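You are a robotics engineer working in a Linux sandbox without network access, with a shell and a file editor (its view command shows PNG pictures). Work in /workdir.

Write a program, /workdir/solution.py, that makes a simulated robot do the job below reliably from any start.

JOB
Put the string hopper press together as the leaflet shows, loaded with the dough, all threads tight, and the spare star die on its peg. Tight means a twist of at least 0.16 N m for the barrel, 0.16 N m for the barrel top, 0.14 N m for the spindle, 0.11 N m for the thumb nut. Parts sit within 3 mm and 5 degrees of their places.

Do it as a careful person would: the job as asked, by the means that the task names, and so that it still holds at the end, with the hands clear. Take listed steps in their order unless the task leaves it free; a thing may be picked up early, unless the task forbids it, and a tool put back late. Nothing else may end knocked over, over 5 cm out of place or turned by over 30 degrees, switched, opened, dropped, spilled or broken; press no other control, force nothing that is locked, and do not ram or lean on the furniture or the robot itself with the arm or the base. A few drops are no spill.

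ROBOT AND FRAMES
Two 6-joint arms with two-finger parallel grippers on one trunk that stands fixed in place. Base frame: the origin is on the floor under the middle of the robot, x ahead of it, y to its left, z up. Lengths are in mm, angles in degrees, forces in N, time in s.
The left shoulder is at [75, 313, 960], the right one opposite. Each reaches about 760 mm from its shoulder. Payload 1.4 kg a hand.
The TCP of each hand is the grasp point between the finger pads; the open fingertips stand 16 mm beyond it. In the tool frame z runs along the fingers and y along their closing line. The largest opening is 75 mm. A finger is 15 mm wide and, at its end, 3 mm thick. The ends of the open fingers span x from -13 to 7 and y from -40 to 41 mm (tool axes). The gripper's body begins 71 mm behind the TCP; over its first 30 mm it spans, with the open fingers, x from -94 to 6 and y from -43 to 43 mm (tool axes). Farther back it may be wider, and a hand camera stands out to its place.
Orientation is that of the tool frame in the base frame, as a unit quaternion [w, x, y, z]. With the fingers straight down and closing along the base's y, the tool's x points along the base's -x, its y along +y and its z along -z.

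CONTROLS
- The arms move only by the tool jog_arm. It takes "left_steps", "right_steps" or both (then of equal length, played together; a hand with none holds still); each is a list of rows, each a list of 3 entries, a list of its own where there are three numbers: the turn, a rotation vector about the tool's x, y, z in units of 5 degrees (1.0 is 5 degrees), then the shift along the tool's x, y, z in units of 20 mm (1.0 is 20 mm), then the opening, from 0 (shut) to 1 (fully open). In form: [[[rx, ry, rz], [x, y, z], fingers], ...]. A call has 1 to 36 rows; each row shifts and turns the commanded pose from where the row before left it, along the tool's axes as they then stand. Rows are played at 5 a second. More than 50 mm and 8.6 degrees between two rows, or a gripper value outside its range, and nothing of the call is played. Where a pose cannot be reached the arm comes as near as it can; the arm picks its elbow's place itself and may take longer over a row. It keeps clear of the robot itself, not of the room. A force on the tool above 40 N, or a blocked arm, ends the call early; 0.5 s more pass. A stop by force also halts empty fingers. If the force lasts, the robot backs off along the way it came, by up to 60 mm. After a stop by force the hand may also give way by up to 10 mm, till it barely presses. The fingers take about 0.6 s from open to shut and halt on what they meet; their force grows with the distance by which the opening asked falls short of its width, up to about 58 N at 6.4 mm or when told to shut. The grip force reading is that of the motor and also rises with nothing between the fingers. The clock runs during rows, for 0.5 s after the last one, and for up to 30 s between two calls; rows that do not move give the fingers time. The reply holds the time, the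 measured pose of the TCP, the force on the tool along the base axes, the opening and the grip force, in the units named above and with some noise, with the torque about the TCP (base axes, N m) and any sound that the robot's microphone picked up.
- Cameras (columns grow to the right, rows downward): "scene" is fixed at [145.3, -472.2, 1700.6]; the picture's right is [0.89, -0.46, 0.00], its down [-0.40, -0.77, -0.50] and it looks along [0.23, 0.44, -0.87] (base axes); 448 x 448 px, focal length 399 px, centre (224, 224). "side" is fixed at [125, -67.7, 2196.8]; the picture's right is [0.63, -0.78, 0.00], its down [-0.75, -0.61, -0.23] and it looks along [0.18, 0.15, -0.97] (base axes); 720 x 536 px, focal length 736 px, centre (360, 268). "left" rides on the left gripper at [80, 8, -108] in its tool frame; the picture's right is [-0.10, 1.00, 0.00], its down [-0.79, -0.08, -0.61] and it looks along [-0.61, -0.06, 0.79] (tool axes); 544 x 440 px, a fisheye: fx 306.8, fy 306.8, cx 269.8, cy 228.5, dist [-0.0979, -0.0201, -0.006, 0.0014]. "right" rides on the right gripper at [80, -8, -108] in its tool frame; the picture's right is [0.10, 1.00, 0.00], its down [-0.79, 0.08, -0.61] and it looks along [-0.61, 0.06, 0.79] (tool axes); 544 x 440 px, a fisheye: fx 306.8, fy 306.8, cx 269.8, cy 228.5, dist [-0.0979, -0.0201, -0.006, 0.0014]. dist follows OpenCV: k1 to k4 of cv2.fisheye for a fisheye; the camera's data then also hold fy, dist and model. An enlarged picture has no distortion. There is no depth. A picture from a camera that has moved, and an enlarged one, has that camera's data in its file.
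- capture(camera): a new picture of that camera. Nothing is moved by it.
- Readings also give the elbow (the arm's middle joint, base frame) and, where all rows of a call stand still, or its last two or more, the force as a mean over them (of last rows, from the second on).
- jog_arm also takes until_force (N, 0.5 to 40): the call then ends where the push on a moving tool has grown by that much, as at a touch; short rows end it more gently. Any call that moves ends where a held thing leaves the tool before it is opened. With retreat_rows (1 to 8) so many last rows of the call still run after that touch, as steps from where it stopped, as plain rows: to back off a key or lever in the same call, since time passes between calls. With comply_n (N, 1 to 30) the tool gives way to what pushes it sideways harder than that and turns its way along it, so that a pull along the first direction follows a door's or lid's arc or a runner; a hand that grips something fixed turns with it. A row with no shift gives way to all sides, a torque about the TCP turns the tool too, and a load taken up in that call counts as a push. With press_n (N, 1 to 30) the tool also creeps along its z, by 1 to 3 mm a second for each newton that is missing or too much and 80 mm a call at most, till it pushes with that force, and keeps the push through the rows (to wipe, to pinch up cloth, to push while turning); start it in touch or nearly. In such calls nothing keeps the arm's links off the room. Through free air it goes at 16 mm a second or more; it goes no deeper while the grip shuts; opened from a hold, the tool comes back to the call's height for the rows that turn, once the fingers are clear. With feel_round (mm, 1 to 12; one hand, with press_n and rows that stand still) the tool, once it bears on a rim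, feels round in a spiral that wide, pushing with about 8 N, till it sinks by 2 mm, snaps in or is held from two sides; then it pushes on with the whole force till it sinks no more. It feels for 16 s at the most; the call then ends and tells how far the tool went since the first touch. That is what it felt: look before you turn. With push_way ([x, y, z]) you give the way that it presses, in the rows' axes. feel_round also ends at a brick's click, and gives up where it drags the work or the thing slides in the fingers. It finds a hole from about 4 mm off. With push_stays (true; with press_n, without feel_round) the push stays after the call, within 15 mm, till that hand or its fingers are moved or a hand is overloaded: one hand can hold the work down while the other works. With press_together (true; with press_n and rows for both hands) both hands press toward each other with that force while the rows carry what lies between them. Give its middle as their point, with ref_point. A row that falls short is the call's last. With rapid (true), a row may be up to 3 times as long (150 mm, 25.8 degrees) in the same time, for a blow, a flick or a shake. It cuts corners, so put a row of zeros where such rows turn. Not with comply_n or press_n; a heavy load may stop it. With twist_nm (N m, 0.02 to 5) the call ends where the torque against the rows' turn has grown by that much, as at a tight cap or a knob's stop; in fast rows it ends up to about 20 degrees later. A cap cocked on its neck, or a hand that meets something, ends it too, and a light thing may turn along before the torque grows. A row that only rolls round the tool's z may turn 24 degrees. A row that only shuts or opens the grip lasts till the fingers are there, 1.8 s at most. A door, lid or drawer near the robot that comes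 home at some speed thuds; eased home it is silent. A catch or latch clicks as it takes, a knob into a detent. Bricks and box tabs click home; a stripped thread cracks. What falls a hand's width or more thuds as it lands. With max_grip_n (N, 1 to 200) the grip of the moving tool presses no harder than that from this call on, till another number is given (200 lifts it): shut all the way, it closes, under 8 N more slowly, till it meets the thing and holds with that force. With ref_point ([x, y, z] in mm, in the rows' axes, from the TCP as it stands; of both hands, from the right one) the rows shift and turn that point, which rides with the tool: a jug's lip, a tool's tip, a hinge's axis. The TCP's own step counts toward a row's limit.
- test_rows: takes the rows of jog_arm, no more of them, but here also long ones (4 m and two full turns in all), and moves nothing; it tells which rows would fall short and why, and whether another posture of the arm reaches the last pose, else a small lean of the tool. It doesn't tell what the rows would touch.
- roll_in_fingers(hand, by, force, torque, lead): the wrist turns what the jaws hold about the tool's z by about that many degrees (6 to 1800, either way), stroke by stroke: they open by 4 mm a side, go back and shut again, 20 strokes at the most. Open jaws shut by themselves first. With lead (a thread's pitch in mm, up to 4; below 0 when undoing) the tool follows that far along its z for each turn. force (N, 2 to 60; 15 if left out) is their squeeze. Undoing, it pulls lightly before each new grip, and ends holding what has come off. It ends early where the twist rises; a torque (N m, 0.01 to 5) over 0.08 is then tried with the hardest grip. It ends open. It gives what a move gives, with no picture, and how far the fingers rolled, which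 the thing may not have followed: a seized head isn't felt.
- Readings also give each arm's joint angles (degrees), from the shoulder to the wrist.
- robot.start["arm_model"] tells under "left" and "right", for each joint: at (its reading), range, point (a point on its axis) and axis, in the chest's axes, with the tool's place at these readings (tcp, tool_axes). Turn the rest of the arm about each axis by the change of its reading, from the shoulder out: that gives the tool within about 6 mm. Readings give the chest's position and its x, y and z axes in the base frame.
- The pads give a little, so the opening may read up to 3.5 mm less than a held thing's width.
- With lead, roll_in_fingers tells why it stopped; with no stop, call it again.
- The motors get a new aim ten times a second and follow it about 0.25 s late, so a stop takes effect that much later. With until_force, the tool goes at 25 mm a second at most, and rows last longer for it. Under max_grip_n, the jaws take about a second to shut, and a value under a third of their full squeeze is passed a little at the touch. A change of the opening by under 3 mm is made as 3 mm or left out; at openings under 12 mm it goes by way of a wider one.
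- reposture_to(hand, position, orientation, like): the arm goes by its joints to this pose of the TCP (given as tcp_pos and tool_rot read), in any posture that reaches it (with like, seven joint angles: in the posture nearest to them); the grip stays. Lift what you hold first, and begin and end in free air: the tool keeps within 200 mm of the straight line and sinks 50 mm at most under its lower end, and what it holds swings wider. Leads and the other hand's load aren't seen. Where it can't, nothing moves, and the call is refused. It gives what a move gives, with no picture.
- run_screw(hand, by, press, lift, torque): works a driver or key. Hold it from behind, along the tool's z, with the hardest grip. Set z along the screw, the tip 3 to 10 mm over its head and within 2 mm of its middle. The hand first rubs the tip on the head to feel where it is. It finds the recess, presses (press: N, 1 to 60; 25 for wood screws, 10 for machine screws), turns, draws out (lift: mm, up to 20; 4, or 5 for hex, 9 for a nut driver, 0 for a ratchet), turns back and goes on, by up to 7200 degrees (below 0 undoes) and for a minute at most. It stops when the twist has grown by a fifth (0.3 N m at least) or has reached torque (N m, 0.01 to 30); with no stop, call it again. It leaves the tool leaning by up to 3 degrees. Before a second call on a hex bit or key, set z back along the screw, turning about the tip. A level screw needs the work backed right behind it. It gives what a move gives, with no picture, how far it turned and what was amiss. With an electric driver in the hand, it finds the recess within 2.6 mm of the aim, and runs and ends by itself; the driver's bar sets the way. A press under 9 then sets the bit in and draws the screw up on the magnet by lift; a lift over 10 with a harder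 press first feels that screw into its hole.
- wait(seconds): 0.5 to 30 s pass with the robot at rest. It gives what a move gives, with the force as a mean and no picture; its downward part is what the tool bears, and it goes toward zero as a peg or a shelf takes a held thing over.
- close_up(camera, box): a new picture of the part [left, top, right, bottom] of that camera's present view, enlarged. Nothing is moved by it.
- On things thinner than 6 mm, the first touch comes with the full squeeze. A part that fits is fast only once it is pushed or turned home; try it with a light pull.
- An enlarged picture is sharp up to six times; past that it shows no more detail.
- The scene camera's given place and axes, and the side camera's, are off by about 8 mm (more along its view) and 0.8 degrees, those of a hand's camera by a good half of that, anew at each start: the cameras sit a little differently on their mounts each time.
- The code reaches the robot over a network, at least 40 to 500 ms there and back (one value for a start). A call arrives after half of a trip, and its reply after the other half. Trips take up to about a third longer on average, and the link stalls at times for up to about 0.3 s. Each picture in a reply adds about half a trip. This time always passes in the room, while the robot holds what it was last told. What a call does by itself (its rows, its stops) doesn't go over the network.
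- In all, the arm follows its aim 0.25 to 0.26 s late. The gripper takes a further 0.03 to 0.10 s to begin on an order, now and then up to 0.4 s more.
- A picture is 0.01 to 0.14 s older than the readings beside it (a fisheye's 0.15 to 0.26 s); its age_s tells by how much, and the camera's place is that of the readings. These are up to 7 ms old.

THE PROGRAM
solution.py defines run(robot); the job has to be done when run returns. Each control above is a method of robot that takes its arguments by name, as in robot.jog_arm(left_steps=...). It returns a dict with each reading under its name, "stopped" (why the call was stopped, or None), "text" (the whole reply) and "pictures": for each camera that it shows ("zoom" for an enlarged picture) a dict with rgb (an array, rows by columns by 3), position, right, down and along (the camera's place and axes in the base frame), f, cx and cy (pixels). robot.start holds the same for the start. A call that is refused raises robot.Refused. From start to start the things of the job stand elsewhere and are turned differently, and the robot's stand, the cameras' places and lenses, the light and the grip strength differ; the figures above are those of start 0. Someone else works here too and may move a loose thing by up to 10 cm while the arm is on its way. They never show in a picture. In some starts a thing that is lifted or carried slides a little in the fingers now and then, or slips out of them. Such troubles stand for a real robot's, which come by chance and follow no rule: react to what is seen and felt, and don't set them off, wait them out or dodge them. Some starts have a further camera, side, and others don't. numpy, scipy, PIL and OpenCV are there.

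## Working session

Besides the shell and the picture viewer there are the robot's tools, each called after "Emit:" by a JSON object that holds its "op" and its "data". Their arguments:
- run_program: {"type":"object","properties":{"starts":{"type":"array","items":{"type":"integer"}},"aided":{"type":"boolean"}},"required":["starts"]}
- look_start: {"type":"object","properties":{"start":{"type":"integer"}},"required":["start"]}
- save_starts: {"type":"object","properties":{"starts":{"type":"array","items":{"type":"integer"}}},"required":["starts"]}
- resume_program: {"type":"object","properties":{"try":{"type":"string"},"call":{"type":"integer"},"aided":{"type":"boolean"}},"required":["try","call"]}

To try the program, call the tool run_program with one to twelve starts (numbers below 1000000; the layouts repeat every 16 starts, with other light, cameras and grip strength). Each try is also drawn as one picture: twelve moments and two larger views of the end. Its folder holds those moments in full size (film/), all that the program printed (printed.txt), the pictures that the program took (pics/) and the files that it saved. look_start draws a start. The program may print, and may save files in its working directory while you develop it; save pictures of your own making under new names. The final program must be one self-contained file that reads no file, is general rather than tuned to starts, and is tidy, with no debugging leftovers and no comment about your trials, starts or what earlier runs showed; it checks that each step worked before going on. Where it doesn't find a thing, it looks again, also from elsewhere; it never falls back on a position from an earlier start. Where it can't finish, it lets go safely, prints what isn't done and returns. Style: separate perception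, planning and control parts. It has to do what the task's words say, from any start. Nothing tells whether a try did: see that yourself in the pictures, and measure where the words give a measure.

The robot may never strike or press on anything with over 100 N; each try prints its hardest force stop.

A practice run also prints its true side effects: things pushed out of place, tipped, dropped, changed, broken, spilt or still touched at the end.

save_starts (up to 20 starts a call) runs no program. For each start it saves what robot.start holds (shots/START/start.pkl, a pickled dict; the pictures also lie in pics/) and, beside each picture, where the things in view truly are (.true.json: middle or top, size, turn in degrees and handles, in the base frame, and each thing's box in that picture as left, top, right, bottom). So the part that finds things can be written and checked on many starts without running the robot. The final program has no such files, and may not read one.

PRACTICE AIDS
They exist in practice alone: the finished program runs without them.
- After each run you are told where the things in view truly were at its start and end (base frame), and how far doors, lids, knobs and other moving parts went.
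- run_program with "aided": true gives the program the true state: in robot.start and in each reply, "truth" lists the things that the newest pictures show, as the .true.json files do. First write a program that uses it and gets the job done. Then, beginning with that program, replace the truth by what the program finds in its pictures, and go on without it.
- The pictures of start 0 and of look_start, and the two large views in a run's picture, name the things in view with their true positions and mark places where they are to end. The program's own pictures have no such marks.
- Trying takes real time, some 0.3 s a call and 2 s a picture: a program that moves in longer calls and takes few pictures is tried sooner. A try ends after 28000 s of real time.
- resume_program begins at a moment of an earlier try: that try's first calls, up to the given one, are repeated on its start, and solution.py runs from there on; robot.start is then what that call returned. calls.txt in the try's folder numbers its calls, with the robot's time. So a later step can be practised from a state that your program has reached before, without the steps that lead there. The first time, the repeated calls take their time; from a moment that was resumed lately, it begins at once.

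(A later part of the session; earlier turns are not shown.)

```bash
cd /workdir && cat src/00_head.py src/20_models.py src/50_arm.py
```

```text
"""Puts the string hopper press together as its leaflet shows.

Lengths are in mm, angles in degrees, forces in N. Poses are 4 x 4 matrices; a twist is a
shift followed by a rotation vector, both along the base axes.
"""

from contextlib import suppress
from copy import copy
from dataclasses import dataclass, replace
from functools import cache, cached_property
from itertools import product

import cv2
import numpy as np
from scipy.optimize import LinearConstraint, milp
from scipy.spatial import ConvexHull, QhullError
from scipy.spatial.transform import Rotation


class Trouble(Exception):
    """A step did not work out."""


# What the calculations raise if a picture or a reading makes no sense.
MISREADINGS = (ValueError, QhullError, cv2.error)


# ======================================================================
# The kit and the robot. Each part has its own frame, with z up from its underside.
# ======================================================================

FULL_GAP = 75.0
PLATE = (-25.0, 183.6, 135.6, 30.0)     # middle along x, length, width, corner radius
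PEG_X = -89.1                           # the stand's frame lies on the axis of its ring
RING_WIDTH, RING_TOP = 54.0, 82.0
TRAY_FLOOR = 4.0
SQUARE_MOUTH = 241.5                    # the handle's height when it meets the spindle's square


@dataclass
class Grip:
    """How the fingers hold a part."""

    width: float                # the part's width there,
    height: float               # the height of the fingertips on it,
    leeway: float = 2.0         # and how far that may be off
    squeeze: float = 40.0
    bite: float = 9.0           # how much less than the width the fingers are asked for
    floor: float = 0.0          # the height of what lies under the fingertips
    denting: float = None       # the force from which a soft part keeps a dent

    @property
    def opening(self):
        return min(self.width + 22, FULL_GAP)

    def height_at(self, tilt):
        """The fingertips' height with the hand tilted, so that their low corners stay clear."""
        return max(self.height, self.floor + 1 + 6 * np.sin(np.radians(tilt)))


@dataclass(eq=False)
class Kind:
    """What is known of a part beforehand."""

    name: str
    shapes: list
    colours: tuple              # the colour classes that it shows
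    height: float
    radius: float
    grip: Grip                  # for carrying it
    twirl: Grip = None          # for turning it down its thread
    waist: Grip = None          # for taking it when it has fallen over
    leans: tuple = ()           # the angles at which it may come to rest after a fall
    tilt: float = 10.0          # the tilt of the hand that suits it best
    weight: float = 0.0
    period: float = 0.0         # the turn after which it looks the same; 0 if it is round
    rest: float = TRAY_FLOOR    # the height over the table at which it waits
    holder: tuple = ()          # shapes that stay behind when it is taken
    patch: tuple = ()           # the shapes that show its colour, if not all do
    pierced: bool = None        # whether the middle of its top is a hole, if that tells it apart
    seat: tuple = (0, 0, 0)     # its place in the stand's frame
    mouth: float = 0.0          # the height of its underside when it first meets the press,
    play: float = 0.8           # how far aside it may be there,
    release: float = 0.0        # and the height at which it is let go or its thread begins
    rocking: float = 3.5        # how far it may lean in its seat
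    pitch: float = 0.0
    tight: float = 0.0          # the twist in N m that it needs


def stand_shapes():
    x, length, width, corner = PLATE
    levels = ((2.0, 1.4), (3.4, 0.0), (10.3, 0.0), (11.7, 1.4))
    plate = [c for z, cut in levels
             for c in slab(x, 0, z, length - 2 * cut, width - 2 * cut, corner - cut)]
    shapes = [
        Block(plate, crease=60),
        Turned([(20.4, 61), (36.03, 61), (36.03, 70), (27.02, 70), (27.02, 81.15), (26.4, 82),
                (24.8, 82), (24.1, 81.3), (24.1, 79), (20.4, 79), (20.4, 70)], plain=(5, 7)),
        Turned([(0, 11.7), (13, 11.7), (13, 19.8), (2.7, 19.8), (2.7, 27.8), (1.45, 29.9),
                (0, 29.9)], pose((PEG_X, 0, 0)))]
    for out in map(heading, (0, 120, 240)):
        shapes += [rod(out * 55.85 + UP * 18, out * 54.4 + UP * 38, 4.2),
                   rod(out * 52.6 + UP * 46, out * 38.7 + UP * 60, 4.2),
                   Turned([(0, 11.7), (7.9, 11.7), (5.95, 16.7), (0, 16.7)], pose(out * 56.1))]
    return shapes


def handle_shapes():
    shapes = [box((-11, 11), (-10.8, 10.8), (0, 7.7))]
    shapes += [Lines(slab(0, 0, z, 9.9, 9.9, 0)) for z in (0, 7.7)]
    rounding = [(3.9 * (1 - np.sin(a)), 3.9 * (1 - np.cos(a))) for a in np.radians((0, 30, 60, 90))]
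    for side in (-1, 1):
        wood = [c for rise, cut in rounding for z in (rise, 15 - rise)
                for c in slab(41 * side, 0, z, 42 - 2 * cut, 17.8 - 2 * cut, 3.9 - cut, 3)]
        shapes += [Block(wood, crease=89), box((11 * side, 20 * side), (-7, 7), (1.2, 6.7))]
    return shapes


STAND = Kind(
    "stand", stand_shapes(), ("red", "brass"), RING_TOP, 130, Grip(RING_WIDTH, 76.5, squeeze=50),
    period=360, rest=0)
STAR_DIE = Kind(
    "star die", [disc(23.5, 0, 3)], ("pale",), 3, 23.5, Grip(47, -2.5, 1.5, 20, floor=-10),
    leans=(22,), weight=0.3, rest=14, pierced=True, seat=(PEG_X, 0, 19.8), mouth=29.9, release=21)
BRASS_DIE = Kind(
    "brass die", [disc(23.5, 0.45, 2.55)], ("brass",), 3, 23.5, Grip(47, -1.3, 1, 20, floor=-10),
    leans=(22,), tilt=0, weight=0.3, rest=14, seat=(0, 0, 79), mouth=82, release=82, rocking=1.8)
BARREL = Kind(
    "barrel",
    [Turned([(27.5, 0), (30.55, 0), (30.55, 15.1), (26.5, 18.4), (26.5, 80.8), (25.2, 82),
             (22.45, 82), (22.45, 12), (27.5, 12)], plain=(5,))],
    ("brass",), 82, 31, Grip(53.2, 52, 4), Grip(53.2, 52, 4), waist=Grip(53.2, 46), leans=(93.5,),
    weight=3.3, seat=(0, 0, 70), mouth=82, release=76, pitch=2, tight=0.16)
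DOUGH = Kind(
    "dough",
    [Turned([(0, 0), (18.7, 0), (20.7, 2), (20.7, 51), (18.7, 54), (0, 54)], plain=(1, 3))],
    ("pale",), 54, 20.7, Grip(41.4, 41, 3.5, squeeze=1.8, bite=41.4, denting=6.5),
    waist=Grip(41.4, 27, squeeze=1.8, bite=41.4, denting=6.5), leans=(90,),
    weight=0.8, pierced=False, seat=(0, 0, 82), mouth=152, release=125)
PISTON = Kind(
    "piston",
    [Turned([(0, 0), (20.1, 0), (21.5, 1.4), (21.5, 8), (8, 8), (8, 24), (0, 24)], plain=(1,))],
    ("steel",), 24, 21.5, Grip(16, 13, 2.5, 30, floor=8), waist=Grip(43, 4.7), leans=(130,),
    weight=0.5, pierced=False, seat=(0, 0, 136), mouth=152, release=138)
TOP = Kind(
    "barrel top",
    [Turned([(27, 0), (30, 0), (30, 20), (26, 24), (11, 24), (11, 36), (6.5, 36), (5.3, 34.8),
             (5.3, 10), (27, 10)], plain=(7, 8, 9))],
    ("brass",), 36, 30, Grip(22, 27, 1.5, 45, floor=24.5), Grip(60, 7, 2.5),
    waist=Grip(60, 10), leans=(90, 141, 180),
    weight=1.8, seat=(0, 0, 142), mouth=152, release=148, pitch=2, tight=0.16)
SPINDLE = Kind(
    "spindle",
    [Turned([(0, 0), (3.7, 0), (4.95, 1.3), (4.95, 60), (11.95, 60), (11.95, 72), (2.92, 72),
             (2.92, 89), (2, 90.3), (0, 90.3)], plain=(1, 3, 6, 7)),
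     Block([*slab(0, 0, 72, 8.56, 8.56, 0.6, 1), *slab(0, 0, 78.9, 8.56, 8.56, 0.6, 1),
            *slab(0, 0, 79.5, 7.36, 7.36, 0)], crease=30)],
    ("steel",), 90, 12, Grip(24, 60), Grip(24, 60, squeeze=55), waist=Grip(24, 66), leans=(83,),
    weight=0.8, period=90, holder=(Turned([(6.2, 0), (11, 0), (11, 22), (6.2, 22)]),),
    patch=(Turned([(0, 70), (12, 70), (12, 72), (4, 72), (3, 90), (0, 90)]),),
    seat=(0, 0, 162), mouth=178, play=1.4, release=174, pitch=3, tight=0.14)
HANDLE = Kind(
    "cross handle", handle_shapes(), ("wood", "pale"), 15, 63, Grip(21.6, 2, 1.2),
    waist=Grip(21.6, 2.5, 1.5, bite=21.6), leans=(180,),
    weight=0.6, period=180, seat=(0, 0, 234), mouth=252.3, release=235.5)
NUT = Kind(
    "thumb nut", [Turned([(0, 0), (11, 0), (11, 20), (6, 24), (0, 24)])],
    ("brass",), 24, 11, Grip(22, 14, 1.5, 45), Grip(22, 13, 1.5, 60),
    waist=Grip(22, 10), leans=(90,),
    weight=0.5, seat=(0, 0, 242), mouth=252.3, release=248, pitch=1, tight=0.11)
PARTS = (STAR_DIE, BRASS_DIE, BARREL, DOUGH, PISTON, TOP, SPINDLE, HANDLE, NUT)


def has_fallen(frame):
    return frame[2, 2] < 0.7


def footing(kind, frame):
    """The point under a part's middle at the height of its lowest corner."""
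    corners = np.vstack(Group(kind.shapes, frame).hulls())
    return np.r_[(corners.min(0) + corners.max(0))[:2] / 2, corners[:, 2].min()]


@cache
def held_shapes(kind, gap):
    """A part's shapes between fingers that close along its y. The dough gives in the grip."""
    if kind is not DOUGH:
        return kind.shapes
    squash = np.clip(gap / kind.grip.width, 0.7, 1)
    ring = np.array([heading(angle) for angle in np.arange(0, 360, 7.5)]) * (1, squash, 0)
    corners = np.vstack([ring * r + UP * z for r, z in kind.shapes[0].profile if r])
    return [Block(corners, crease=30)]


FINGERTIP = np.array([0.6, 0.0, 16.0])      # the middle between the fingers' ends, in tool axes
FINGER_FRONT = 6.55
# Cuts through a finger: z, back edge inside and outside, thickness in front and at the back.
FINGER_CUTS = ((16.0, -5.3, -5.3, 2.96, 2.96), (-10.65, -28.1, -28.1, 7.14, 7.04),
               (-32.0, -42.7, -48.7, 15.6, 14.65), (-50.0, -96.0, -96.0, 23.0, 18.0),
               (-60.0, -96.0, -96.0, 23.0, 18.0))
# Balls (x, y, z, radius) round the gripper's body, its camera and the wrist.
HAND_BALLS = np.array([(x, y, -80, 22) for x in (-80, -45, -10) for y in (-42, -14, 14, 42)]
                      + [(88, y, -120, 26) for y in (-12, 12)] + [(45, 0, -135, 28)]
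                      + [(-44, 0, z, 48) for z in (-130, -170, -210, -240)], float)
TRUNK = box((-80, 160), (-390, 390), (0, 900))      # with the shelf that the arms stand on


def finger_cut(index, gap, side):
    z, inner_back, outer_back, front, back = FINGER_CUTS[index]
    y = gap / 2 + 0.0246 * (FINGERTIP[2] - z)
    return np.array([(FINGER_FRONT, side * y, z), (inner_back, side * y, z),
                     (outer_back, side * (y + back), z), (FINGER_FRONT, side * (y + front), z)])


def hand_shapes(gap):
    """The gripper as its camera sees it; only the fingers' ends are modelled closely."""
    seams = [cut[0] for cut in FINGER_CUTS[1:]]
    pieces = [[Block(np.vstack([finger_cut(i + end, gap, side) for end in (0, 1)]), 170, seams)
               for side in (-1, 1)] for i in range(len(FINGER_CUTS) - 1)]
    body = box((-100, 12), (-66, 66), (-200, -56))
    return [*pieces[0], *pieces[1], Group([*pieces[2], *pieces[3], body], blank=True)]


@cache
def hand_balls(gap):
    """Balls (x, y, z, radius) that cover the hand's surface, in tool axes."""
    points = []
    for side in (-1, 1):
        for i, rows in enumerate((6, 3, 3)):
            for share in np.arange(rows + (i == 2)) / rows:
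                cut = (1 - share) * finger_cut(i, gap, side) + share * finger_cut(i + 1, gap, side)
                for a, b in (cut[:2], cut[2:]):
                    points += list(np.linspace(a, b, 2 + int(norm(a - b) / 9)))
    return np.vstack([np.c_[points, np.zeros(len(points))], HAND_BALLS])


# ======================================================================
# Control: one arm with its hand and camera
# ======================================================================

ROW_SHIFT, ROW_TURN, MOST_ROWS = 48.0, 8.4, 36
# The joints trail their orders: by their friction (degrees), and by their load (N m a degree).
FRICTION = np.array([0.3, 0.75, 0.6, 0.45, 0.4, 0.38])
STIFFNESS = np.array([1.4, 1.4, 1.4, 0.175, 0.175, 0.175])
SHOULDER, WRIST = 1, [3, 4]
JOINT_PACE = 6.0        # degrees a row that a joint can keep up with
WARNINGS = ("out of reach", "leant on something")
JOINT_NOISE, TOOL_NOISE = 0.04, np.array([0.07, 0.07, 0.07, 0.06, 0.06, 0.06])


def tool_reading(reply, side):
    w, x, y, z = reply[f"{side}_tool_rot"]
    return pose(reply[f"{side}_tcp_pos"], Rotation.from_quat((x, y, z, w)).as_matrix())


def check(stopped):
    if stopped:
        raise Trouble(f"a move was stopped: {stopped}")


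class Arm:
    """Drives an arm by joint angles as they read, and knows where that puts its hand."""

    def __init__(self, robot, side, reckoner):
        self.robot, self.side, self.reckoner = robot, side, reckoner
        self.chain = reckoner.chains[side]
        self.lens = robot.start["pictures"][side]
        self.mount = inverse(tool_reading(robot.start, side)) @ camera_pose(self.lens)
        self.given_eye = self.mount[:3, 3]
        self.joints = self.read_joints(robot.start)
        self.order = self.joints.copy()
        self.gap = self.asked_gap = min(robot.start[f"{side}_finger_gap"], FULL_GAP)
        self.play, self.twist, self.squeeze = np.zeros(6), 0.0, 0.0
        self.bias = np.zeros(6)                 # the lead that the joints need near this posture
        self.held = self.grip = None            # the part in the hand, and how it is gripped
        self.first_hold = self.hold = None      # its pose in tool axes, as taken and as last seen
        self.source = None                      # the place, bearing and tilt for setting it down
        self.mishaps = 0                        # how often it has failed to go in since

    # Where the hand is

    def read_joints(self, reply):
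        """The joint angles, made finer by the reading of the tool's pose."""
        joints = np.array(reply[f"{self.side}_joint angles"], float)[self.chain.used]
        tool, rates, _ = self.chain.forward(joints)
        miss = difference(tool_reading(reply, self.side), tool)
        spread = rates @ rates.T + np.diag(TOOL_NOISE / JOINT_NOISE) ** 2
        return joints + rates.T @ np.linalg.solve(spread, miss)

    def forward(self, joints):
        return self.reckoner.forward(self.side, joints, self.play)

    @property
    def tool(self):
        return self.forward(self.joints)[0]

    @property
    def foot(self):
        return self.chain.points[0]

    def load(self):
        """The held part where it is now."""
        return Group(held_shapes(self.held, round(self.gap, 1)), self.tool @ self.hold)

    def lead(self, joints, force=(0, 0, 0)):
        """How far the orders must lead the joints to bear the held part and to exert a force."""
        levers = np.degrees(self.chain.forward(joints)[1][:3]) / 1000
        weight = self.held.weight if self.held else 0.0
        return (force + UP * weight) @ levers / STIFFNESS + self.bias

    @property
    def ease(self):
        """The orders under which the joints stay where they are, with no strain."""
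        return self.joints + self.lead(self.joints)

    def ways_since(self, joints):
        """Which way each joint has moved from these angles, if it has."""
        return np.sign(self.joints - joints) * (np.abs(self.joints - joints) > 0.2)

    def learn_bias(self, ways):
        """Learns from how far the joints, having gone these ways, rest short of their orders."""
        surplus = self.order - self.ease - 0.85 * FRICTION * np.sign(ways)
        self.bias = np.clip(self.bias + 0.25 * surplus * np.abs(ways), -1.2, 1.2)

    # Its camera

    def place_view(self, view):
        view.pose = self.tool @ self.mount
        view.screens = [Group(hand_shapes(self.gap), self.tool)]
        if self.held:
            view.screens.append(self.load())
        return view

    def frame(self, points):
        """The box in the camera's picture that takes in these points, if enlarging it pays."""
        lens = View(self.lens, self.tool @ self.mount)
        size = (lens.width, lens.height)
        pixels = np.clip(lens.project(points), 0, size)
        half = max(np.ptp(pixels, axis=0).max() / 2, 45)
        middle = (pixels.min(0) + pixels.max(0)) / 2
        if half < 150 and norm(middle - lens.centre) + half < 270:
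            return [int(c) for c in np.clip([middle - half, middle + half], 0, size).ravel()]
        return None

    def look(self, points=None):
        """The camera's whole picture, or an enlarged one of these points, with the arm at rest."""
        for _ in range(3):
            corners = None if points is None else self.frame(points)
            if corners:
                view = View(self.robot.close_up(camera=self.side, box=corners)["pictures"]["zoom"])
            else:
                view = View(self.robot.capture(camera=self.side)["pictures"][self.side])
            if norm(apply(self.chain.forward(self.joints)[0], self.given_eye) - view.eye) < 2.5:
                break
            before = self.joints
            self.note(self.robot.wait(seconds=0.5))
            if np.abs(self.joints - before).max() < 0.1:
                break
        return self.place_view(view)

    # Its motions

    def rows_between(self, last, order):
        """The rows from one joint order to the next, each after the order that it ends at."""
        step = inverse(self.chain.forward(last)[0]) @ self.chain.forward(order)[0]
        turn, shift = rotation_vector(step), step[:3, 3]
        if norm(shift) > ROW_SHIFT or norm(turn) > ROW_TURN:
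            middle = (last + order) / 2
            return self.rows_between(last, middle) + self.rows_between(middle, order)
        return [(order, [(turn / 5).tolist(), (shift / 20).tolist(), self.asked_gap / FULL_GAP])]

    def send(self, orders, rest=2, **options):
        """Plays joint orders, a row each, and then rests. Returns why it was stopped, if so."""
        orders = np.clip([*orders, *[orders[-1]] * rest], self.chain.low + 3, self.chain.high - 3)
        rows = [row for last, order in zip([self.order, *orders], orders)
                for row in self.rows_between(last, order)]
        while rows:
            batch, rows = rows[:MOST_ROWS], rows[MOST_ROWS:]
            steps = {f"{self.side}_steps": [row for _, row in batch]}
            reply = self.robot.jog_arm(**steps, **options)
            self.order = batch[-1][0]
            self.note(reply)
            if reply["stopped"]:
                self.order = self.joints.copy()
            stopped = reply["stopped"] or next((w for w in WARNINGS if w in reply["text"]), None)
            if stopped:
                self.renew_order()
                return stopped
        return None

    def renew_order(self):
        """Sets the robot's aim to where the arm is.

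        Rows only change the aim, so it is known less well after a stop or after many of them.
        """
        order = self.ease
        tool = self.chain.forward(order)[0]
        x, y, z, w = Rotation.from_matrix(tool[:3, :3]).as_quat()
        like = np.zeros(7)
        like[self.chain.used] = order
        with suppress(self.robot.Refused):
            reply = self.robot.reposture_to(hand=self.side, position=tool[:3, 3].tolist(),
                                            orientation=[w, x, y, z], like=like.tolist())
            self.order = order
            self.note(reply)

    def note(self, reply):
        before, self.joints = self.joints, self.read_joints(reply)
        self.gap = reply[f"{self.side}_finger_gap"]
        self.squeeze = reply[f"{self.side}_grip_force"]
        self.twist = reply[f"{self.side}_moment"][2]
        moved = self.joints - before
        pull = np.tanh((self.order - self.ease) / 0.15)
        self.play += (pull - self.play) * ramp(np.abs(moved), 0.1, 0.4)
        self.bias *= np.exp(-np.abs(moved).max() / 40)
        self.reckoner.note_motion(self.side, np.abs(moved).max())

    def follow(self, path, speed=35.0, turning=7.0):
        """Goes through these joint angles, leading the joints by what friction holds back.

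        speed and turning are the most for one row.
        """
        path = np.array([self.joints, *path])
        tools = [self.chain.forward(joints)[0] for joints in path]
        steps = np.array([difference(b, a) for a, b in zip(tools, tools[1:])])
        lengths = np.max([np.linalg.norm(steps[:, :3], axis=1) / speed,
                          np.linalg.norm(steps[:, 3:], axis=1) / turning,
                          np.abs(np.diff(path, axis=0)).max(1) / JOINT_PACE], 0) + 1e-6
        ends = np.r_[0, np.cumsum(lengths)]
        count = int(ends[-1]) + 3
        pace = np.minimum(np.minimum(np.arange(count) + 1, count - np.arange(count)), 3)
        marks = np.cumsum(pace) / pace.sum() * ends[-1]
        legs = np.diff(path, axis=0)[np.clip(np.searchsorted(ends, marks) - 1, 0, len(steps) - 1)]
        ways = np.tanh(legs / 0.4)
        stations = np.array([np.interp(marks, ends, column) for column in path.T]).T
        leads = np.array([self.lead(joints) for joints in stations])
        check(self.send(stations + leads + FRICTION * ways))
        self.learn_bias(ways[-1])

    def pull(self, path, force):
        """Drags what is gripped through these joint angles; force is a first guess of the drag.

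        Ends early if the thing begins to creep out of the fingers.
        """
        strain = self.lead(self.joints, force) + FRICTION * np.tanh((path[0] - self.joints) / 0.4)
        widest = self.gap
        for joints in path:
            stopped = self.send(np.linspace(self.order, joints + strain, 3)[1:], rest=1)
            widest = max(widest, self.gap)
            if stopped or self.gap < widest - 0.9:
                break
            strain = strain + 0.6 * (joints - self.joints)
        self.send(np.linspace(self.order, self.ease, 4)[1:])

    def relax(self):
        """Takes the strain off the joints, so that they stay where they are."""
        if self.gap > self.asked_gap + 2:
            self.send([self.ease], rest=0)
        else:
            self.renew_order()

    def miss(self, goal, tip):
        """The twist that brings a point of the hand (tool axes) to where a goal pose puts it."""
        tool = self.tool
        return carry_twist(tool[:3, 3], apply(tool, tip)) @ difference(goal, tool)

    def rates(self, tip):
        """The twist of a point of the hand (tool axes) for a degree of each joint."""
        tool, rates = self.forward(self.joints)[:2]
        return carry_twist(tool[:3, 3], apply(tool, tip)) @ rates

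    def correction(self, goal, tip, across, height, lean):
        """The change of as few joints as will bring a point of the hand near enough to its goal."""
        miss, rates, change = self.miss(goal, tip), self.rates(tip), np.zeros(6)
        if norm(miss[:2]) > 5 + across or abs(miss[2]) > 4 + height or norm(miss[3:]) > lean:
            change = np.linalg.solve(rates, miss)
        elif abs(miss[2]) > height:
            change[[SHOULDER, *WRIST]] = np.linalg.solve(rates[:3, [SHOULDER, *WRIST]], miss[:3])
        elif norm(miss[:2]) > across:
            change[WRIST] = np.linalg.solve(rates[:2, WRIST], miss[:2])
        return change / max(np.abs(change).max() / JOINT_PACE, 1)

    def settle(self, goal, tip, across=0.5, height=1.5, lean=1.5, rounds=12):
        """Brings a point of the hand to its goal in small steps.

        A joint that sticks is led further each time.
        """
        extra, last = np.zeros(6), np.ones(6)
        for count in range(rounds + 1):
            change = self.correction(goal, tip, across, height, lean)
            if count == rounds or not change.any():
                break
            way = np.sign(change) * (np.abs(change) > 0.15 * min(across, 1))
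            extra, before = extra * (way == last), self.joints
            order = self.ease + change * np.abs(way) + way * (0.7 * FRICTION + extra)
            check(self.send([np.where((way == 0) & (last == 0), self.order, order)], rest=1))
            self.learn_bias(self.ways_since(before))
            stuck = np.abs(self.joints - before) < 0.5 * np.abs(change)
            extra, last = (extra + np.maximum(0.3 * FRICTION, 0.15)) * stuck, way
        if count:
            before = self.joints
            self.relax()
            self.learn_bias(self.ways_since(before))

    def sinking(self, tip):
        """How a point of the hand moves for a millimetre's descent by the shoulder alone, and
        the degrees which that takes."""
        way = self.rates(tip)[:3, SHOULDER]
        return way / -way[2], 1 / -way[2]

    def sink(self, depth):
        """Lowers the hand by the shoulder alone: the other joints stick, so it stays in line."""
        turn = depth * self.sinking(FINGERTIP)[1]
        first, last = self.ease, self.ease
        last[SHOULDER] += turn + np.sign(turn) * FRICTION[SHOULDER]
        return self.send(np.linspace(first, last, 2 + int(norm(last - first) / 0.25)))

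    def swing(self, tools, push=0.0, **options):
        """Goes through poses that lie a row apart, bearing down with a force."""
        path = [self.joints]
        for tool in tools:
            path.append(reach(self, tool, path[-1], margin=0.5))
            if path[-1] is None:
                raise Trouble("a pose is out of reach")
        ways = np.tanh(np.diff(path[1:], axis=0) / 0.4)
        return self.send([joints + self.lead(joints, -UP * push) + FRICTION * way
                          for joints, way in zip(path[2:], ways)], **options)

    def set_gap(self, gap, squeeze=None):
        self.asked_gap = float(np.clip(gap, 0, FULL_GAP))
        self.send([self.order], **({"max_grip_n": squeeze} if squeeze else {}))

    def close(self, grip):
        """Closes the fingers on a part. Tells if they feel it.

        If they squeeze a soft part too hard, they open at once and close anew.
        """
        self.grip = grip
        for _ in range(4):
            self.set_gap(grip.width - grip.bite, grip.squeeze)
            if grip.denting is None or self.stays_under(grip.denting):
                return self.feels()
            self.set_gap(grip.opening)
        return False

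    def stays_under(self, force):
        """Whether the grip presses with less than a force, now and a moment later."""
        if self.squeeze < force:
            self.note(self.robot.wait(seconds=0.5))
        return self.squeeze < force

    def take_hold(self, kind, frame):
        """Notes that the fingers have closed on a part at this pose, which centres it."""
        frame = inverse(self.tool) @ frame
        axis = unit(frame[:3, 2] * (1, 0, 1))
        hold = pose(frame[:3, 3], np.c_[np.cross((0, 1, 0), axis), (0, 1, 0), axis])
        hold[1, 3] = 0
        self.held, self.hold, self.first_hold, self.mishaps = kind, hold, hold, 0

    def feels(self):
        return self.asked_gap + 2 < self.gap < self.grip.width + 2.5
```

```bash
cd /workdir && cat src/40_plan.py
```

```text
# ======================================================================
# Planning: postures, grasps and paths
# ======================================================================

STRAIGHT_ELBOW, BENT_ELBOW, STEADY_ELBOW = 20.0, 50.0, 75.0
TILTS, STEEP_TILTS = range(-40, 50, 5), range(-65, 75, 5)
TRAVEL_ROOM = 30.0
LONGEST_STROKE = 150.0
RISE = 15.0         # how far over its mouth a part is brought before it is lined up


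def hand_pose(tip, yaw, tilt):
    """The tool's pose with the fingertips at a point, tilted from down toward the bearing yaw."""
    axes = rotation((0, 0, yaw)) @ rotation((0, 180 - tilt, 0))
    return pose(tip - axes @ FINGERTIP, axes)


def hand_yaw(tool):
    return bearing(tool[:3, 1]) - 90


def hand_tilt(tool):
    return np.degrees(np.arctan2(tool[:3, 2] @ heading(hand_yaw(tool)), -tool[2, 2]))


def backed(tool, distance):
    """The tool's pose drawn back along its fingers."""
    return shifted(tool, -distance * tool[:3, 2])


def outward(arm, point):
    return bearing(point - arm.foot)


def reach(arm, tool, near=None, margin=3.0):
    """Joint angles for a pose of the tool that keep a margin to the limits, or None."""
    low, high = arm.chain.low + margin, arm.chain.high - margin
    low[2] = max(low[2], STRAIGHT_ELBOW + 2 * margin)
    if near is None:
        swing = np.sign(arm.chain.axes[0, 2]) * outward(arm, tool[:3, 3])
        near = np.array([swing, 35, 85, 50, 90, 0.0])
    return solve_joints(arm.forward, tool, near, low, high)


def clearance(world, arm, joints, gap, without=None, tips=True):
    """The least room between the arm with its load and the table, its things or the trunk."""
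    tool, _, places, _ = arm.forward(joints)
    balls = hand_balls(5 * round(gap / 5))
    balls = balls if tips else balls[balls[:, 2] < 4]
    fingers = tool[:3, 2]
    motor = places[4] + 25 * unit(np.cross(fingers, np.cross(places[4] - places[5], fingers)))
    points = np.vstack([apply(tool, balls[:, :3]), np.linspace(places[2], places[4], 5), motor])
    radii = np.r_[balls[:, 3], [45] * 5, 44]
    if arm.held and tips:
        corners = np.vstack(Group(arm.held.shapes, tool @ arm.hold).hulls())[::2]
        points, radii = np.vstack([points, corners]), np.r_[radii, np.zeros(len(corners))]
    room = min((points[:, 2] - radii).min() - world.table - TRAY_FLOOR,
               (TRUNK.distance(points) - radii).min(), 60)
    for body in world.obstacles(without):
        near = np.linalg.norm(points[:, :2] - body.position[:2], axis=1) - radii < 130 + room
        if near.any():
            room = min(room, (body.distance(points[near]) - radii[near]).min())
    return room


def straight_path(arm, goal, step=15.0, whole=True):
    """Joint angles that take the hand along a straight line to a pose, or as far as it can go."""
    start, joints, path = arm.tool, arm.joints, []
    twist = difference(goal, start)
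    count = 1 + int(max(norm(twist[:3]) / step, norm(twist[3:]) / 8))
    for share in np.arange(1, count + 1) / count:
        joints = reach(arm, nudged(start, share * twist), joints, margin=0.5)
        if joints is None and (whole or not path):
            raise Trouble("a pose is out of reach")
        if joints is None:
            break
        path.append(joints)
    return path


def raised(arm, joints, height):
    """The posture with the hand lifted as far toward a height as it goes, drawn in if need be."""
    tool = arm.forward(joints)[0]
    inward = -heading(outward(arm, tool[:3, 3]))
    for rise, drawn in product(np.arange(height - tool[2, 3], 0, -40), range(0, 200, 20)):
        posture = reach(arm, shifted(tool, UP * rise + inward * drawn), joints)
        if posture is not None:
            return posture
    return joints


def free_path(world, arm, goal):
    """Joint angles that lead to the goal posture over the things on the table.

    Near its two ends, which may lie close to something, the path needs less room.
    """
    gap = max(arm.gap, arm.asked_gap)
    ends = np.array([arm.forward(joints)[0][:3, 3] for joints in (arm.joints, goal)])
    rooms = np.array([clearance(world, arm, joints, gap) - 2 for joints in (arm.joints, goal)])

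    def spare_room(joints):
        aside = np.linalg.norm(arm.forward(joints)[0][:2, 3] - ends[:, :2], axis=1)
        return clearance(world, arm, joints, gap) - min(TRAVEL_ROOM, *(rooms + 0.6 * aside))

    best = (-np.inf, [goal])
    for height in np.r_[0, np.arange(ends[:, 2].min() + 25, world.table + 380, 25)]:
        path = [*(raised(arm, end, height) for end in (arm.joints, goal) if height), goal]
        spare = np.inf
        for a, b in zip([arm.joints, *path], path):
            for joints in np.linspace(a, b, 3 + int(np.abs(b - a).max() / 2.5))[1:-1]:
                if spare > best[0]:
                    spare = min(spare, spare_room(joints))
        if spare >= 0:
            return path
        best = max(best, (spare, path), key=lambda item: item[0])
    if best[0] < 12 - TRAVEL_ROOM:
        raise Trouble("there is no free way for the arm")
    return best[1]


def vantage(world, arm, point, distance, turn=0.0, tilt=10.0, roll=0.0, below=10.0):
    """A posture in which the camera sees a point from a distance, clear of the fingertips."""
    eye = arm.mount[:3, 3]
    sight = rotation((0, below, 0)) @ unit(FINGERTIP - eye)
    for more in range(0, 45, 5):
        for share in (1.0, 0.6):
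            tool = hand_pose(np.zeros(3), outward(arm, point) + turn * share, tilt + more)
            tool = tool @ pose(turn=(roll * share, 0, 0))
            tool = shifted(tool, point - apply(tool, eye + sight * distance))
            joints = reach(arm, tool, margin=5)
            if joints is not None and clearance(world, arm, joints, FULL_GAP) > 40:
                return joints
    return None


def rate_posture(world, arm, tip, yaw, tilt, gap, rise, without=None):
    """What it costs to work at a point with this hand pose, coming from rise mm above.

    At the press, where no part is left out, the fine work wants the elbow bent further.
    """
    joints = reach(arm, hand_pose(tip, yaw, tilt), margin=6)
    if joints is None:
        return np.inf
    above = reach(arm, hand_pose(tip + UP * rise, yaw, tilt), joints, 4)
    if above is None:
        return np.inf
    room = clearance(world, arm, joints, gap, without, tips=False)
    stretch = max(BENT_ELBOW - min(joints[2], above[2]), 0)
    stretch += 0.5 * max(STEADY_ELBOW - joints[2], 0) * (without is None)
    return np.inf if room < 3 else 1.5 * max(14 - room, 0) + 0.5 * stretch


def best_yaw(world, arm, tip, yaws, *posture):
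    """The cheapest of some bearings (cost, yaw) for the hand, its posture's cost included.

    Bearings that have been tried at this place cost more.
    """
    tried = np.array([yaw for place, yaw in world.tried if norm((place - tip)[:2]) < 20])
    best = (np.inf, None)
    for cost, yaw in sorted(yaws):
        cost += 8 * np.exp(-(wrap(tried - yaw) / 20) ** 2).sum()
        if cost < best[0]:
            best = min(best, (cost + rate_posture(world, arm, tip, yaw, *posture), yaw),
                       key=lambda item: item[0])
    return best


def rate_yaws(arm, point, yaws=None):
    """These bearings, or all, each with a cost for turning the hand from straight out."""
    straight = outward(arm, point)
    yaws = straight + np.arange(-105, 106, 15) if yaws is None else yaws
    return [(0.08 * abs(wrap(yaw - straight)), yaw) for yaw in yaws]


def grip_on(kind, frame):
    return kind.waist if has_fallen(frame) else kind.grip


def hover_height(kind, grip):
    """How far from its grip the hand waits before it comes down on a part."""
    if grip is kind.waist:
        return min(kind.radius, kind.height) + 25
    return max(kind.height - grip.height + 15, 28)


def lean_toward(frame, yaw):
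    """How far a part leans toward a bearing. The hand's tilt must grow by that to right it."""
    return np.degrees(np.arctan2(frame[:3, 2] @ heading(yaw), frame[2, 2]))


def crosswise(kind, frame):
    """The bearing that the hand must have, or have reversed, to grip a part; None if any does."""
    if kind is HANDLE:
        return yaw_of(frame)
    return bearing(frame[:3, 2]) if abs(frame[2, 2]) < 0.99 else None


def grasp_pose(kind, frame, yaw, tilt):
    """The tool's pose for gripping a loose part, from about this bearing."""
    across = crosswise(kind, frame)
    yaw = yaw if across is None else yaw + wrap(across - yaw, 180)
    if has_fallen(frame):
        return backed(hand_pose(apply(frame, UP * kind.waist.height), yaw, tilt), -7)
    height = kind.grip.height_at(tilt + lean_toward(frame, yaw))
    return hand_pose(apply(frame, UP * height), yaw, tilt)


def stances(arm, kind, frame):
    """The ways to face a loose part: bearings with their costs, and its lean toward them."""
    point, across = frame[:3, 3], crosswise(kind, frame)
    if across is None:
        leans = (-180, 180) if has_fallen(frame) else (0,)
        return [(rate_yaws(arm, point), lean) for lean in leans]
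    leans = [(yaw, lean_toward(frame, yaw)) for yaw in (across, across + 180)]
    leans += [(yaw, lean - 360 * np.sign(lean)) for yaw, lean in leans if abs(lean) > 160]
    return [(rate_yaws(arm, point, [yaw]), lean) for yaw, lean in leans]


def remoteness(arm, frame):
    """The cost of working far from the shoulder, where the hand's pose is known less well."""
    return 0.05 * norm((arm.foot - frame[:3, 3])[:2])


def rate_grasp(world, arm, kind, yaws, tilt):
    """The cheapest of some bearings for gripping a loose part with this tilt, after its cost."""
    frame = world.loose[kind]
    grip, tip = grip_on(kind, frame), apply(grasp_pose(kind, frame, yaws[0][1], tilt), FINGERTIP)
    return best_yaw(world, arm, tip, yaws, tilt, grip.opening, hover_height(kind, grip), kind)


def plan_seating(world, arm, kind, tilt):
    """The cost and the bearing of the hand for bringing a part to its seat."""
    tip = apply(world.stand, (*kind.seat[:2], kind.release + kind.grip.height_at(tilt)))
    if kind is HANDLE:
        square = yaw_of(world.stand @ world.fitted[SPINDLE])
        yaws = rate_yaws(arm, tip, square + np.arange(0, 360, 90))
    elif kind.pitch:
        # The hand comes wound back, with as long a first stroke before it as it can have.
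        yaws = [(0.12 * (60 - back), outward(arm, tip) + back) for back in range(60, 10, -10)]
    else:
        yaws = rate_yaws(arm, tip)
    rise = RISE + kind.mouth - kind.release
    return best_yaw(world, arm, tip, yaws, tilt, kind.grip.width + 8, rise)


def plan_grasp(world, arms, kind):
    """The arm, its bearing and its tilt for taking a part so that it can bring it to its seat.

    The spindle cannot be stood up on the tray, so the hand may bring it at a steeper tilt.
    """
    frame, steepest, best = world.loose[kind], 70 if kind is SPINDLE else 46, (np.inf, None)
    for arm in sorted(arms, key=lambda arm: remoteness(arm, frame)):
        far = remoteness(arm, frame)
        for yaws, lean in stances(arm, kind, frame):
            for tilt in sorted(TILTS, key=lambda tilt: abs(tilt + lean - kind.tilt)):
                cost = far + 0.4 * abs(tilt + lean - kind.tilt)
                if cost < best[0] and -3 < tilt + lean < steepest:
                    cost += plan_seating(world, arm, kind, tilt + lean)[0]
                    if cost < best[0]:
                        more, yaw = rate_grasp(world, arm, kind, yaws, tilt)
                        best = min(best, (cost + more, (arm, yaw, tilt)), key=lambda item: item[0])
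    return best[1]


def release_options(world, arm, kind):
    """Places, bearings and tilts at which the hand can let go of a fallen part, with their costs.

    At a steep tilt the hand has to stay a little higher. The handle is set on one end beside
    the place, and tips over onto it toward the hand.
    """
    lift, options = UP * (kind.radius - 4), []
    places = sorted(world.level_places(kind), key=lambda place: norm(place - arm.foot))[:2]
    for place, turn, tilt in product(places, (-105, -75, 0, 75, 105), STEEP_TILTS):
        yaw = outward(arm, place) + turn
        if kind is HANDLE:
            half = kind.radius * np.sign(tilt) * heading(yaw)
            if not world.has_room(kind, np.linspace(place - half, place + half, 9)):
                continue
            place = place + 0.8 * half
        for drop in (-3, 9, 21):
            cost = rate_posture(world, arm, place + lift + UP * drop, yaw, tilt, FULL_GAP, 35, kind)
            if cost < np.inf:
                options.append((cost + 25 * drop / kind.radius, (place + UP * drop, yaw, tilt)))
    return options


def rate_release(arm, kind, place, yaw, lean):
    """What it costs to let go of a part that leans so far toward the bearing yaw.

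    Best of all it comes to stand. Else it should lie with its head across the arm's line and
    a little toward the robot, from where the hand can turn it farthest.
    """
    if kind is HANDLE:
        return 0.25 * abs(lean) if abs(lean) < 82 else np.inf
    tipping = np.degrees(np.arctan2(kind.radius, kind.height / 2))
    if abs(lean) < 0.85 * tipping and not kind.holder:
        return 0.7 * abs(lean)
    head = abs(wrap(yaw + 180 * (lean < 0) - outward(arm, place)))
    return min(60 + 0.5 * rest + 2 * abs(abs(lean) - rest) + 0.5 * abs(head - 105)
               for rest in kind.leans)


def plan_righting(world, arms, kind):
    """A grasp of a fallen part, and the place, bearing and tilt for setting it down again.

    Both are None if it is out of reach.
    """
    best = (np.inf, None, None)
    for arm in arms:
        releases, far = release_options(world, arm, kind), remoteness(arm, world.loose[kind])
        for (yaws, lean), tilt in product(stances(arm, kind, world.loose[kind]), STEEP_TILTS):
            cost, yaw = rate_grasp(world, arm, kind, yaws, tilt)
            for more, (place, facing, final) in releases if cost < np.inf else ():
                total = far + 0.5 * (cost + more) + rate_release(arm, kind, place, facing,
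                                                                 tilt + lean - final)
                if total < best[0]:
                    best = total, (arm, yaw, tilt), (place, facing, final)
    return best[1:]


def carrying_pose(arm, point, yaw):
    """The tool's pose that holds its part upright on a point, with the hand at a bearing."""
    tool = turned(arm.tool, -lean_of(arm.tool @ arm.hold), point)
    tool = turned(tool, UP * (yaw - hand_yaw(tool)), point)
    return shifted(tool, point - (tool @ arm.hold)[:3, 3])


def resting_pose(arm, place, yaw, tilt):
    """The tool's pose that sets its part on a place: upright, or else with this tilt."""
    if tilt is None:
        return carrying_pose(arm, place, yaw)
    tool = hand_pose(place, yaw, tilt)
    return shifted(tool, UP * (place - footing(arm.held, tool @ arm.hold)))


def stroke_range(world, arm, tool):
    """How far the hand can turn either way about the press's axis from this pose."""
    axis, limits = world.stand[:3, 3], []
    straight = wrap(outward(arm, axis) - hand_yaw(tool))
    for step in (-5, 5):
        angle, joints = straight, reach(arm, turned(tool, UP * straight, axis))
        while joints is not None and abs(angle - straight) < LONGEST_STROKE:
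            joints = reach(arm, turned(tool, UP * (angle + step), axis), joints, 9)
            angle += step * (joints is not None)
        limits.append(angle)
    return limits


def plan_strokes(world, arm, tip, wanted, hover):
    """The least tilt at which the hand can turn this far about a point, and its two end bearings.

    The less it is tilted, the truer the reading of the twist.
    """
    plans, straight = [(-np.inf, 0, 0, 0)], outward(arm, tip)
    for tilt in range(10, 50, 5):
        tool = hand_pose(tip, straight, tilt)
        if reach(arm, backed(tool, hover), margin=5) is not None:
            low, high = stroke_range(world, arm, tool)
            merit = min(high - low, wanted) - 1.5 * tilt
            plans.append((merit, tilt, straight + low, straight + high))
    _, tilt, low, high = max(plans)
    if high - low < 20:
        raise Trouble("the thread is out of reach")
    return tilt, low, high


def plan_drag(world, arms):
    """The shift over the bare table that brings the stand nearest to both arms."""
    x, length, width, corner = PLATE
    rim = np.array(slab(x, 0, 0, length, width, corner, 3))
    rim = apply(world.stand, np.vstack([np.linspace(a, b, 1 + int(norm(b - a) / 10), endpoint=False)
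                                        for a, b in zip(rim, np.roll(rim, -1, 0))]))[:, :2]
    cells = np.c_[world.cells.reshape(-1, 2), np.full(world.bare.size, world.table + 6)]
    under = (world.press().distance(cells) < 14).reshape(world.bare.shape)
    bare = cv2.morphologyEx((world.bare | under).astype(np.uint8), cv2.MORPH_CLOSE, np.ones((2, 2)))
    room = cv2.distanceTransform(bare, cv2.DIST_L2, 5) * world.CELL

    def room_at(shift):
        places = (rim + shift - world.cells[0, 0]) / world.CELL
        return pick_pixels(room, places[:, ::-1]).min()

    def cost(shift):
        ring = world.stand[:2, 3] + shift
        far = {side: norm(ring - arm.foot[:2]) for side, arm in arms.items()}
        return max(far["right"], far["left"] - 40, 400) + 0.05 * norm(shift)

    shifts = [np.array([dx, dy], float) for dx in range(-260, 1, 10) for dy in range(-120, 121, 10)]
    for shift in sorted(shifts, key=cost):
        if cost(shift) > cost(np.zeros(2)) - 15:
            break
        if all(room_at(shift * share) >= 8 + 10 * min(2 * share, 1)
               for share in np.linspace(1, 0.1, 10)):
            return np.r_[shift, 0]
    return None
```

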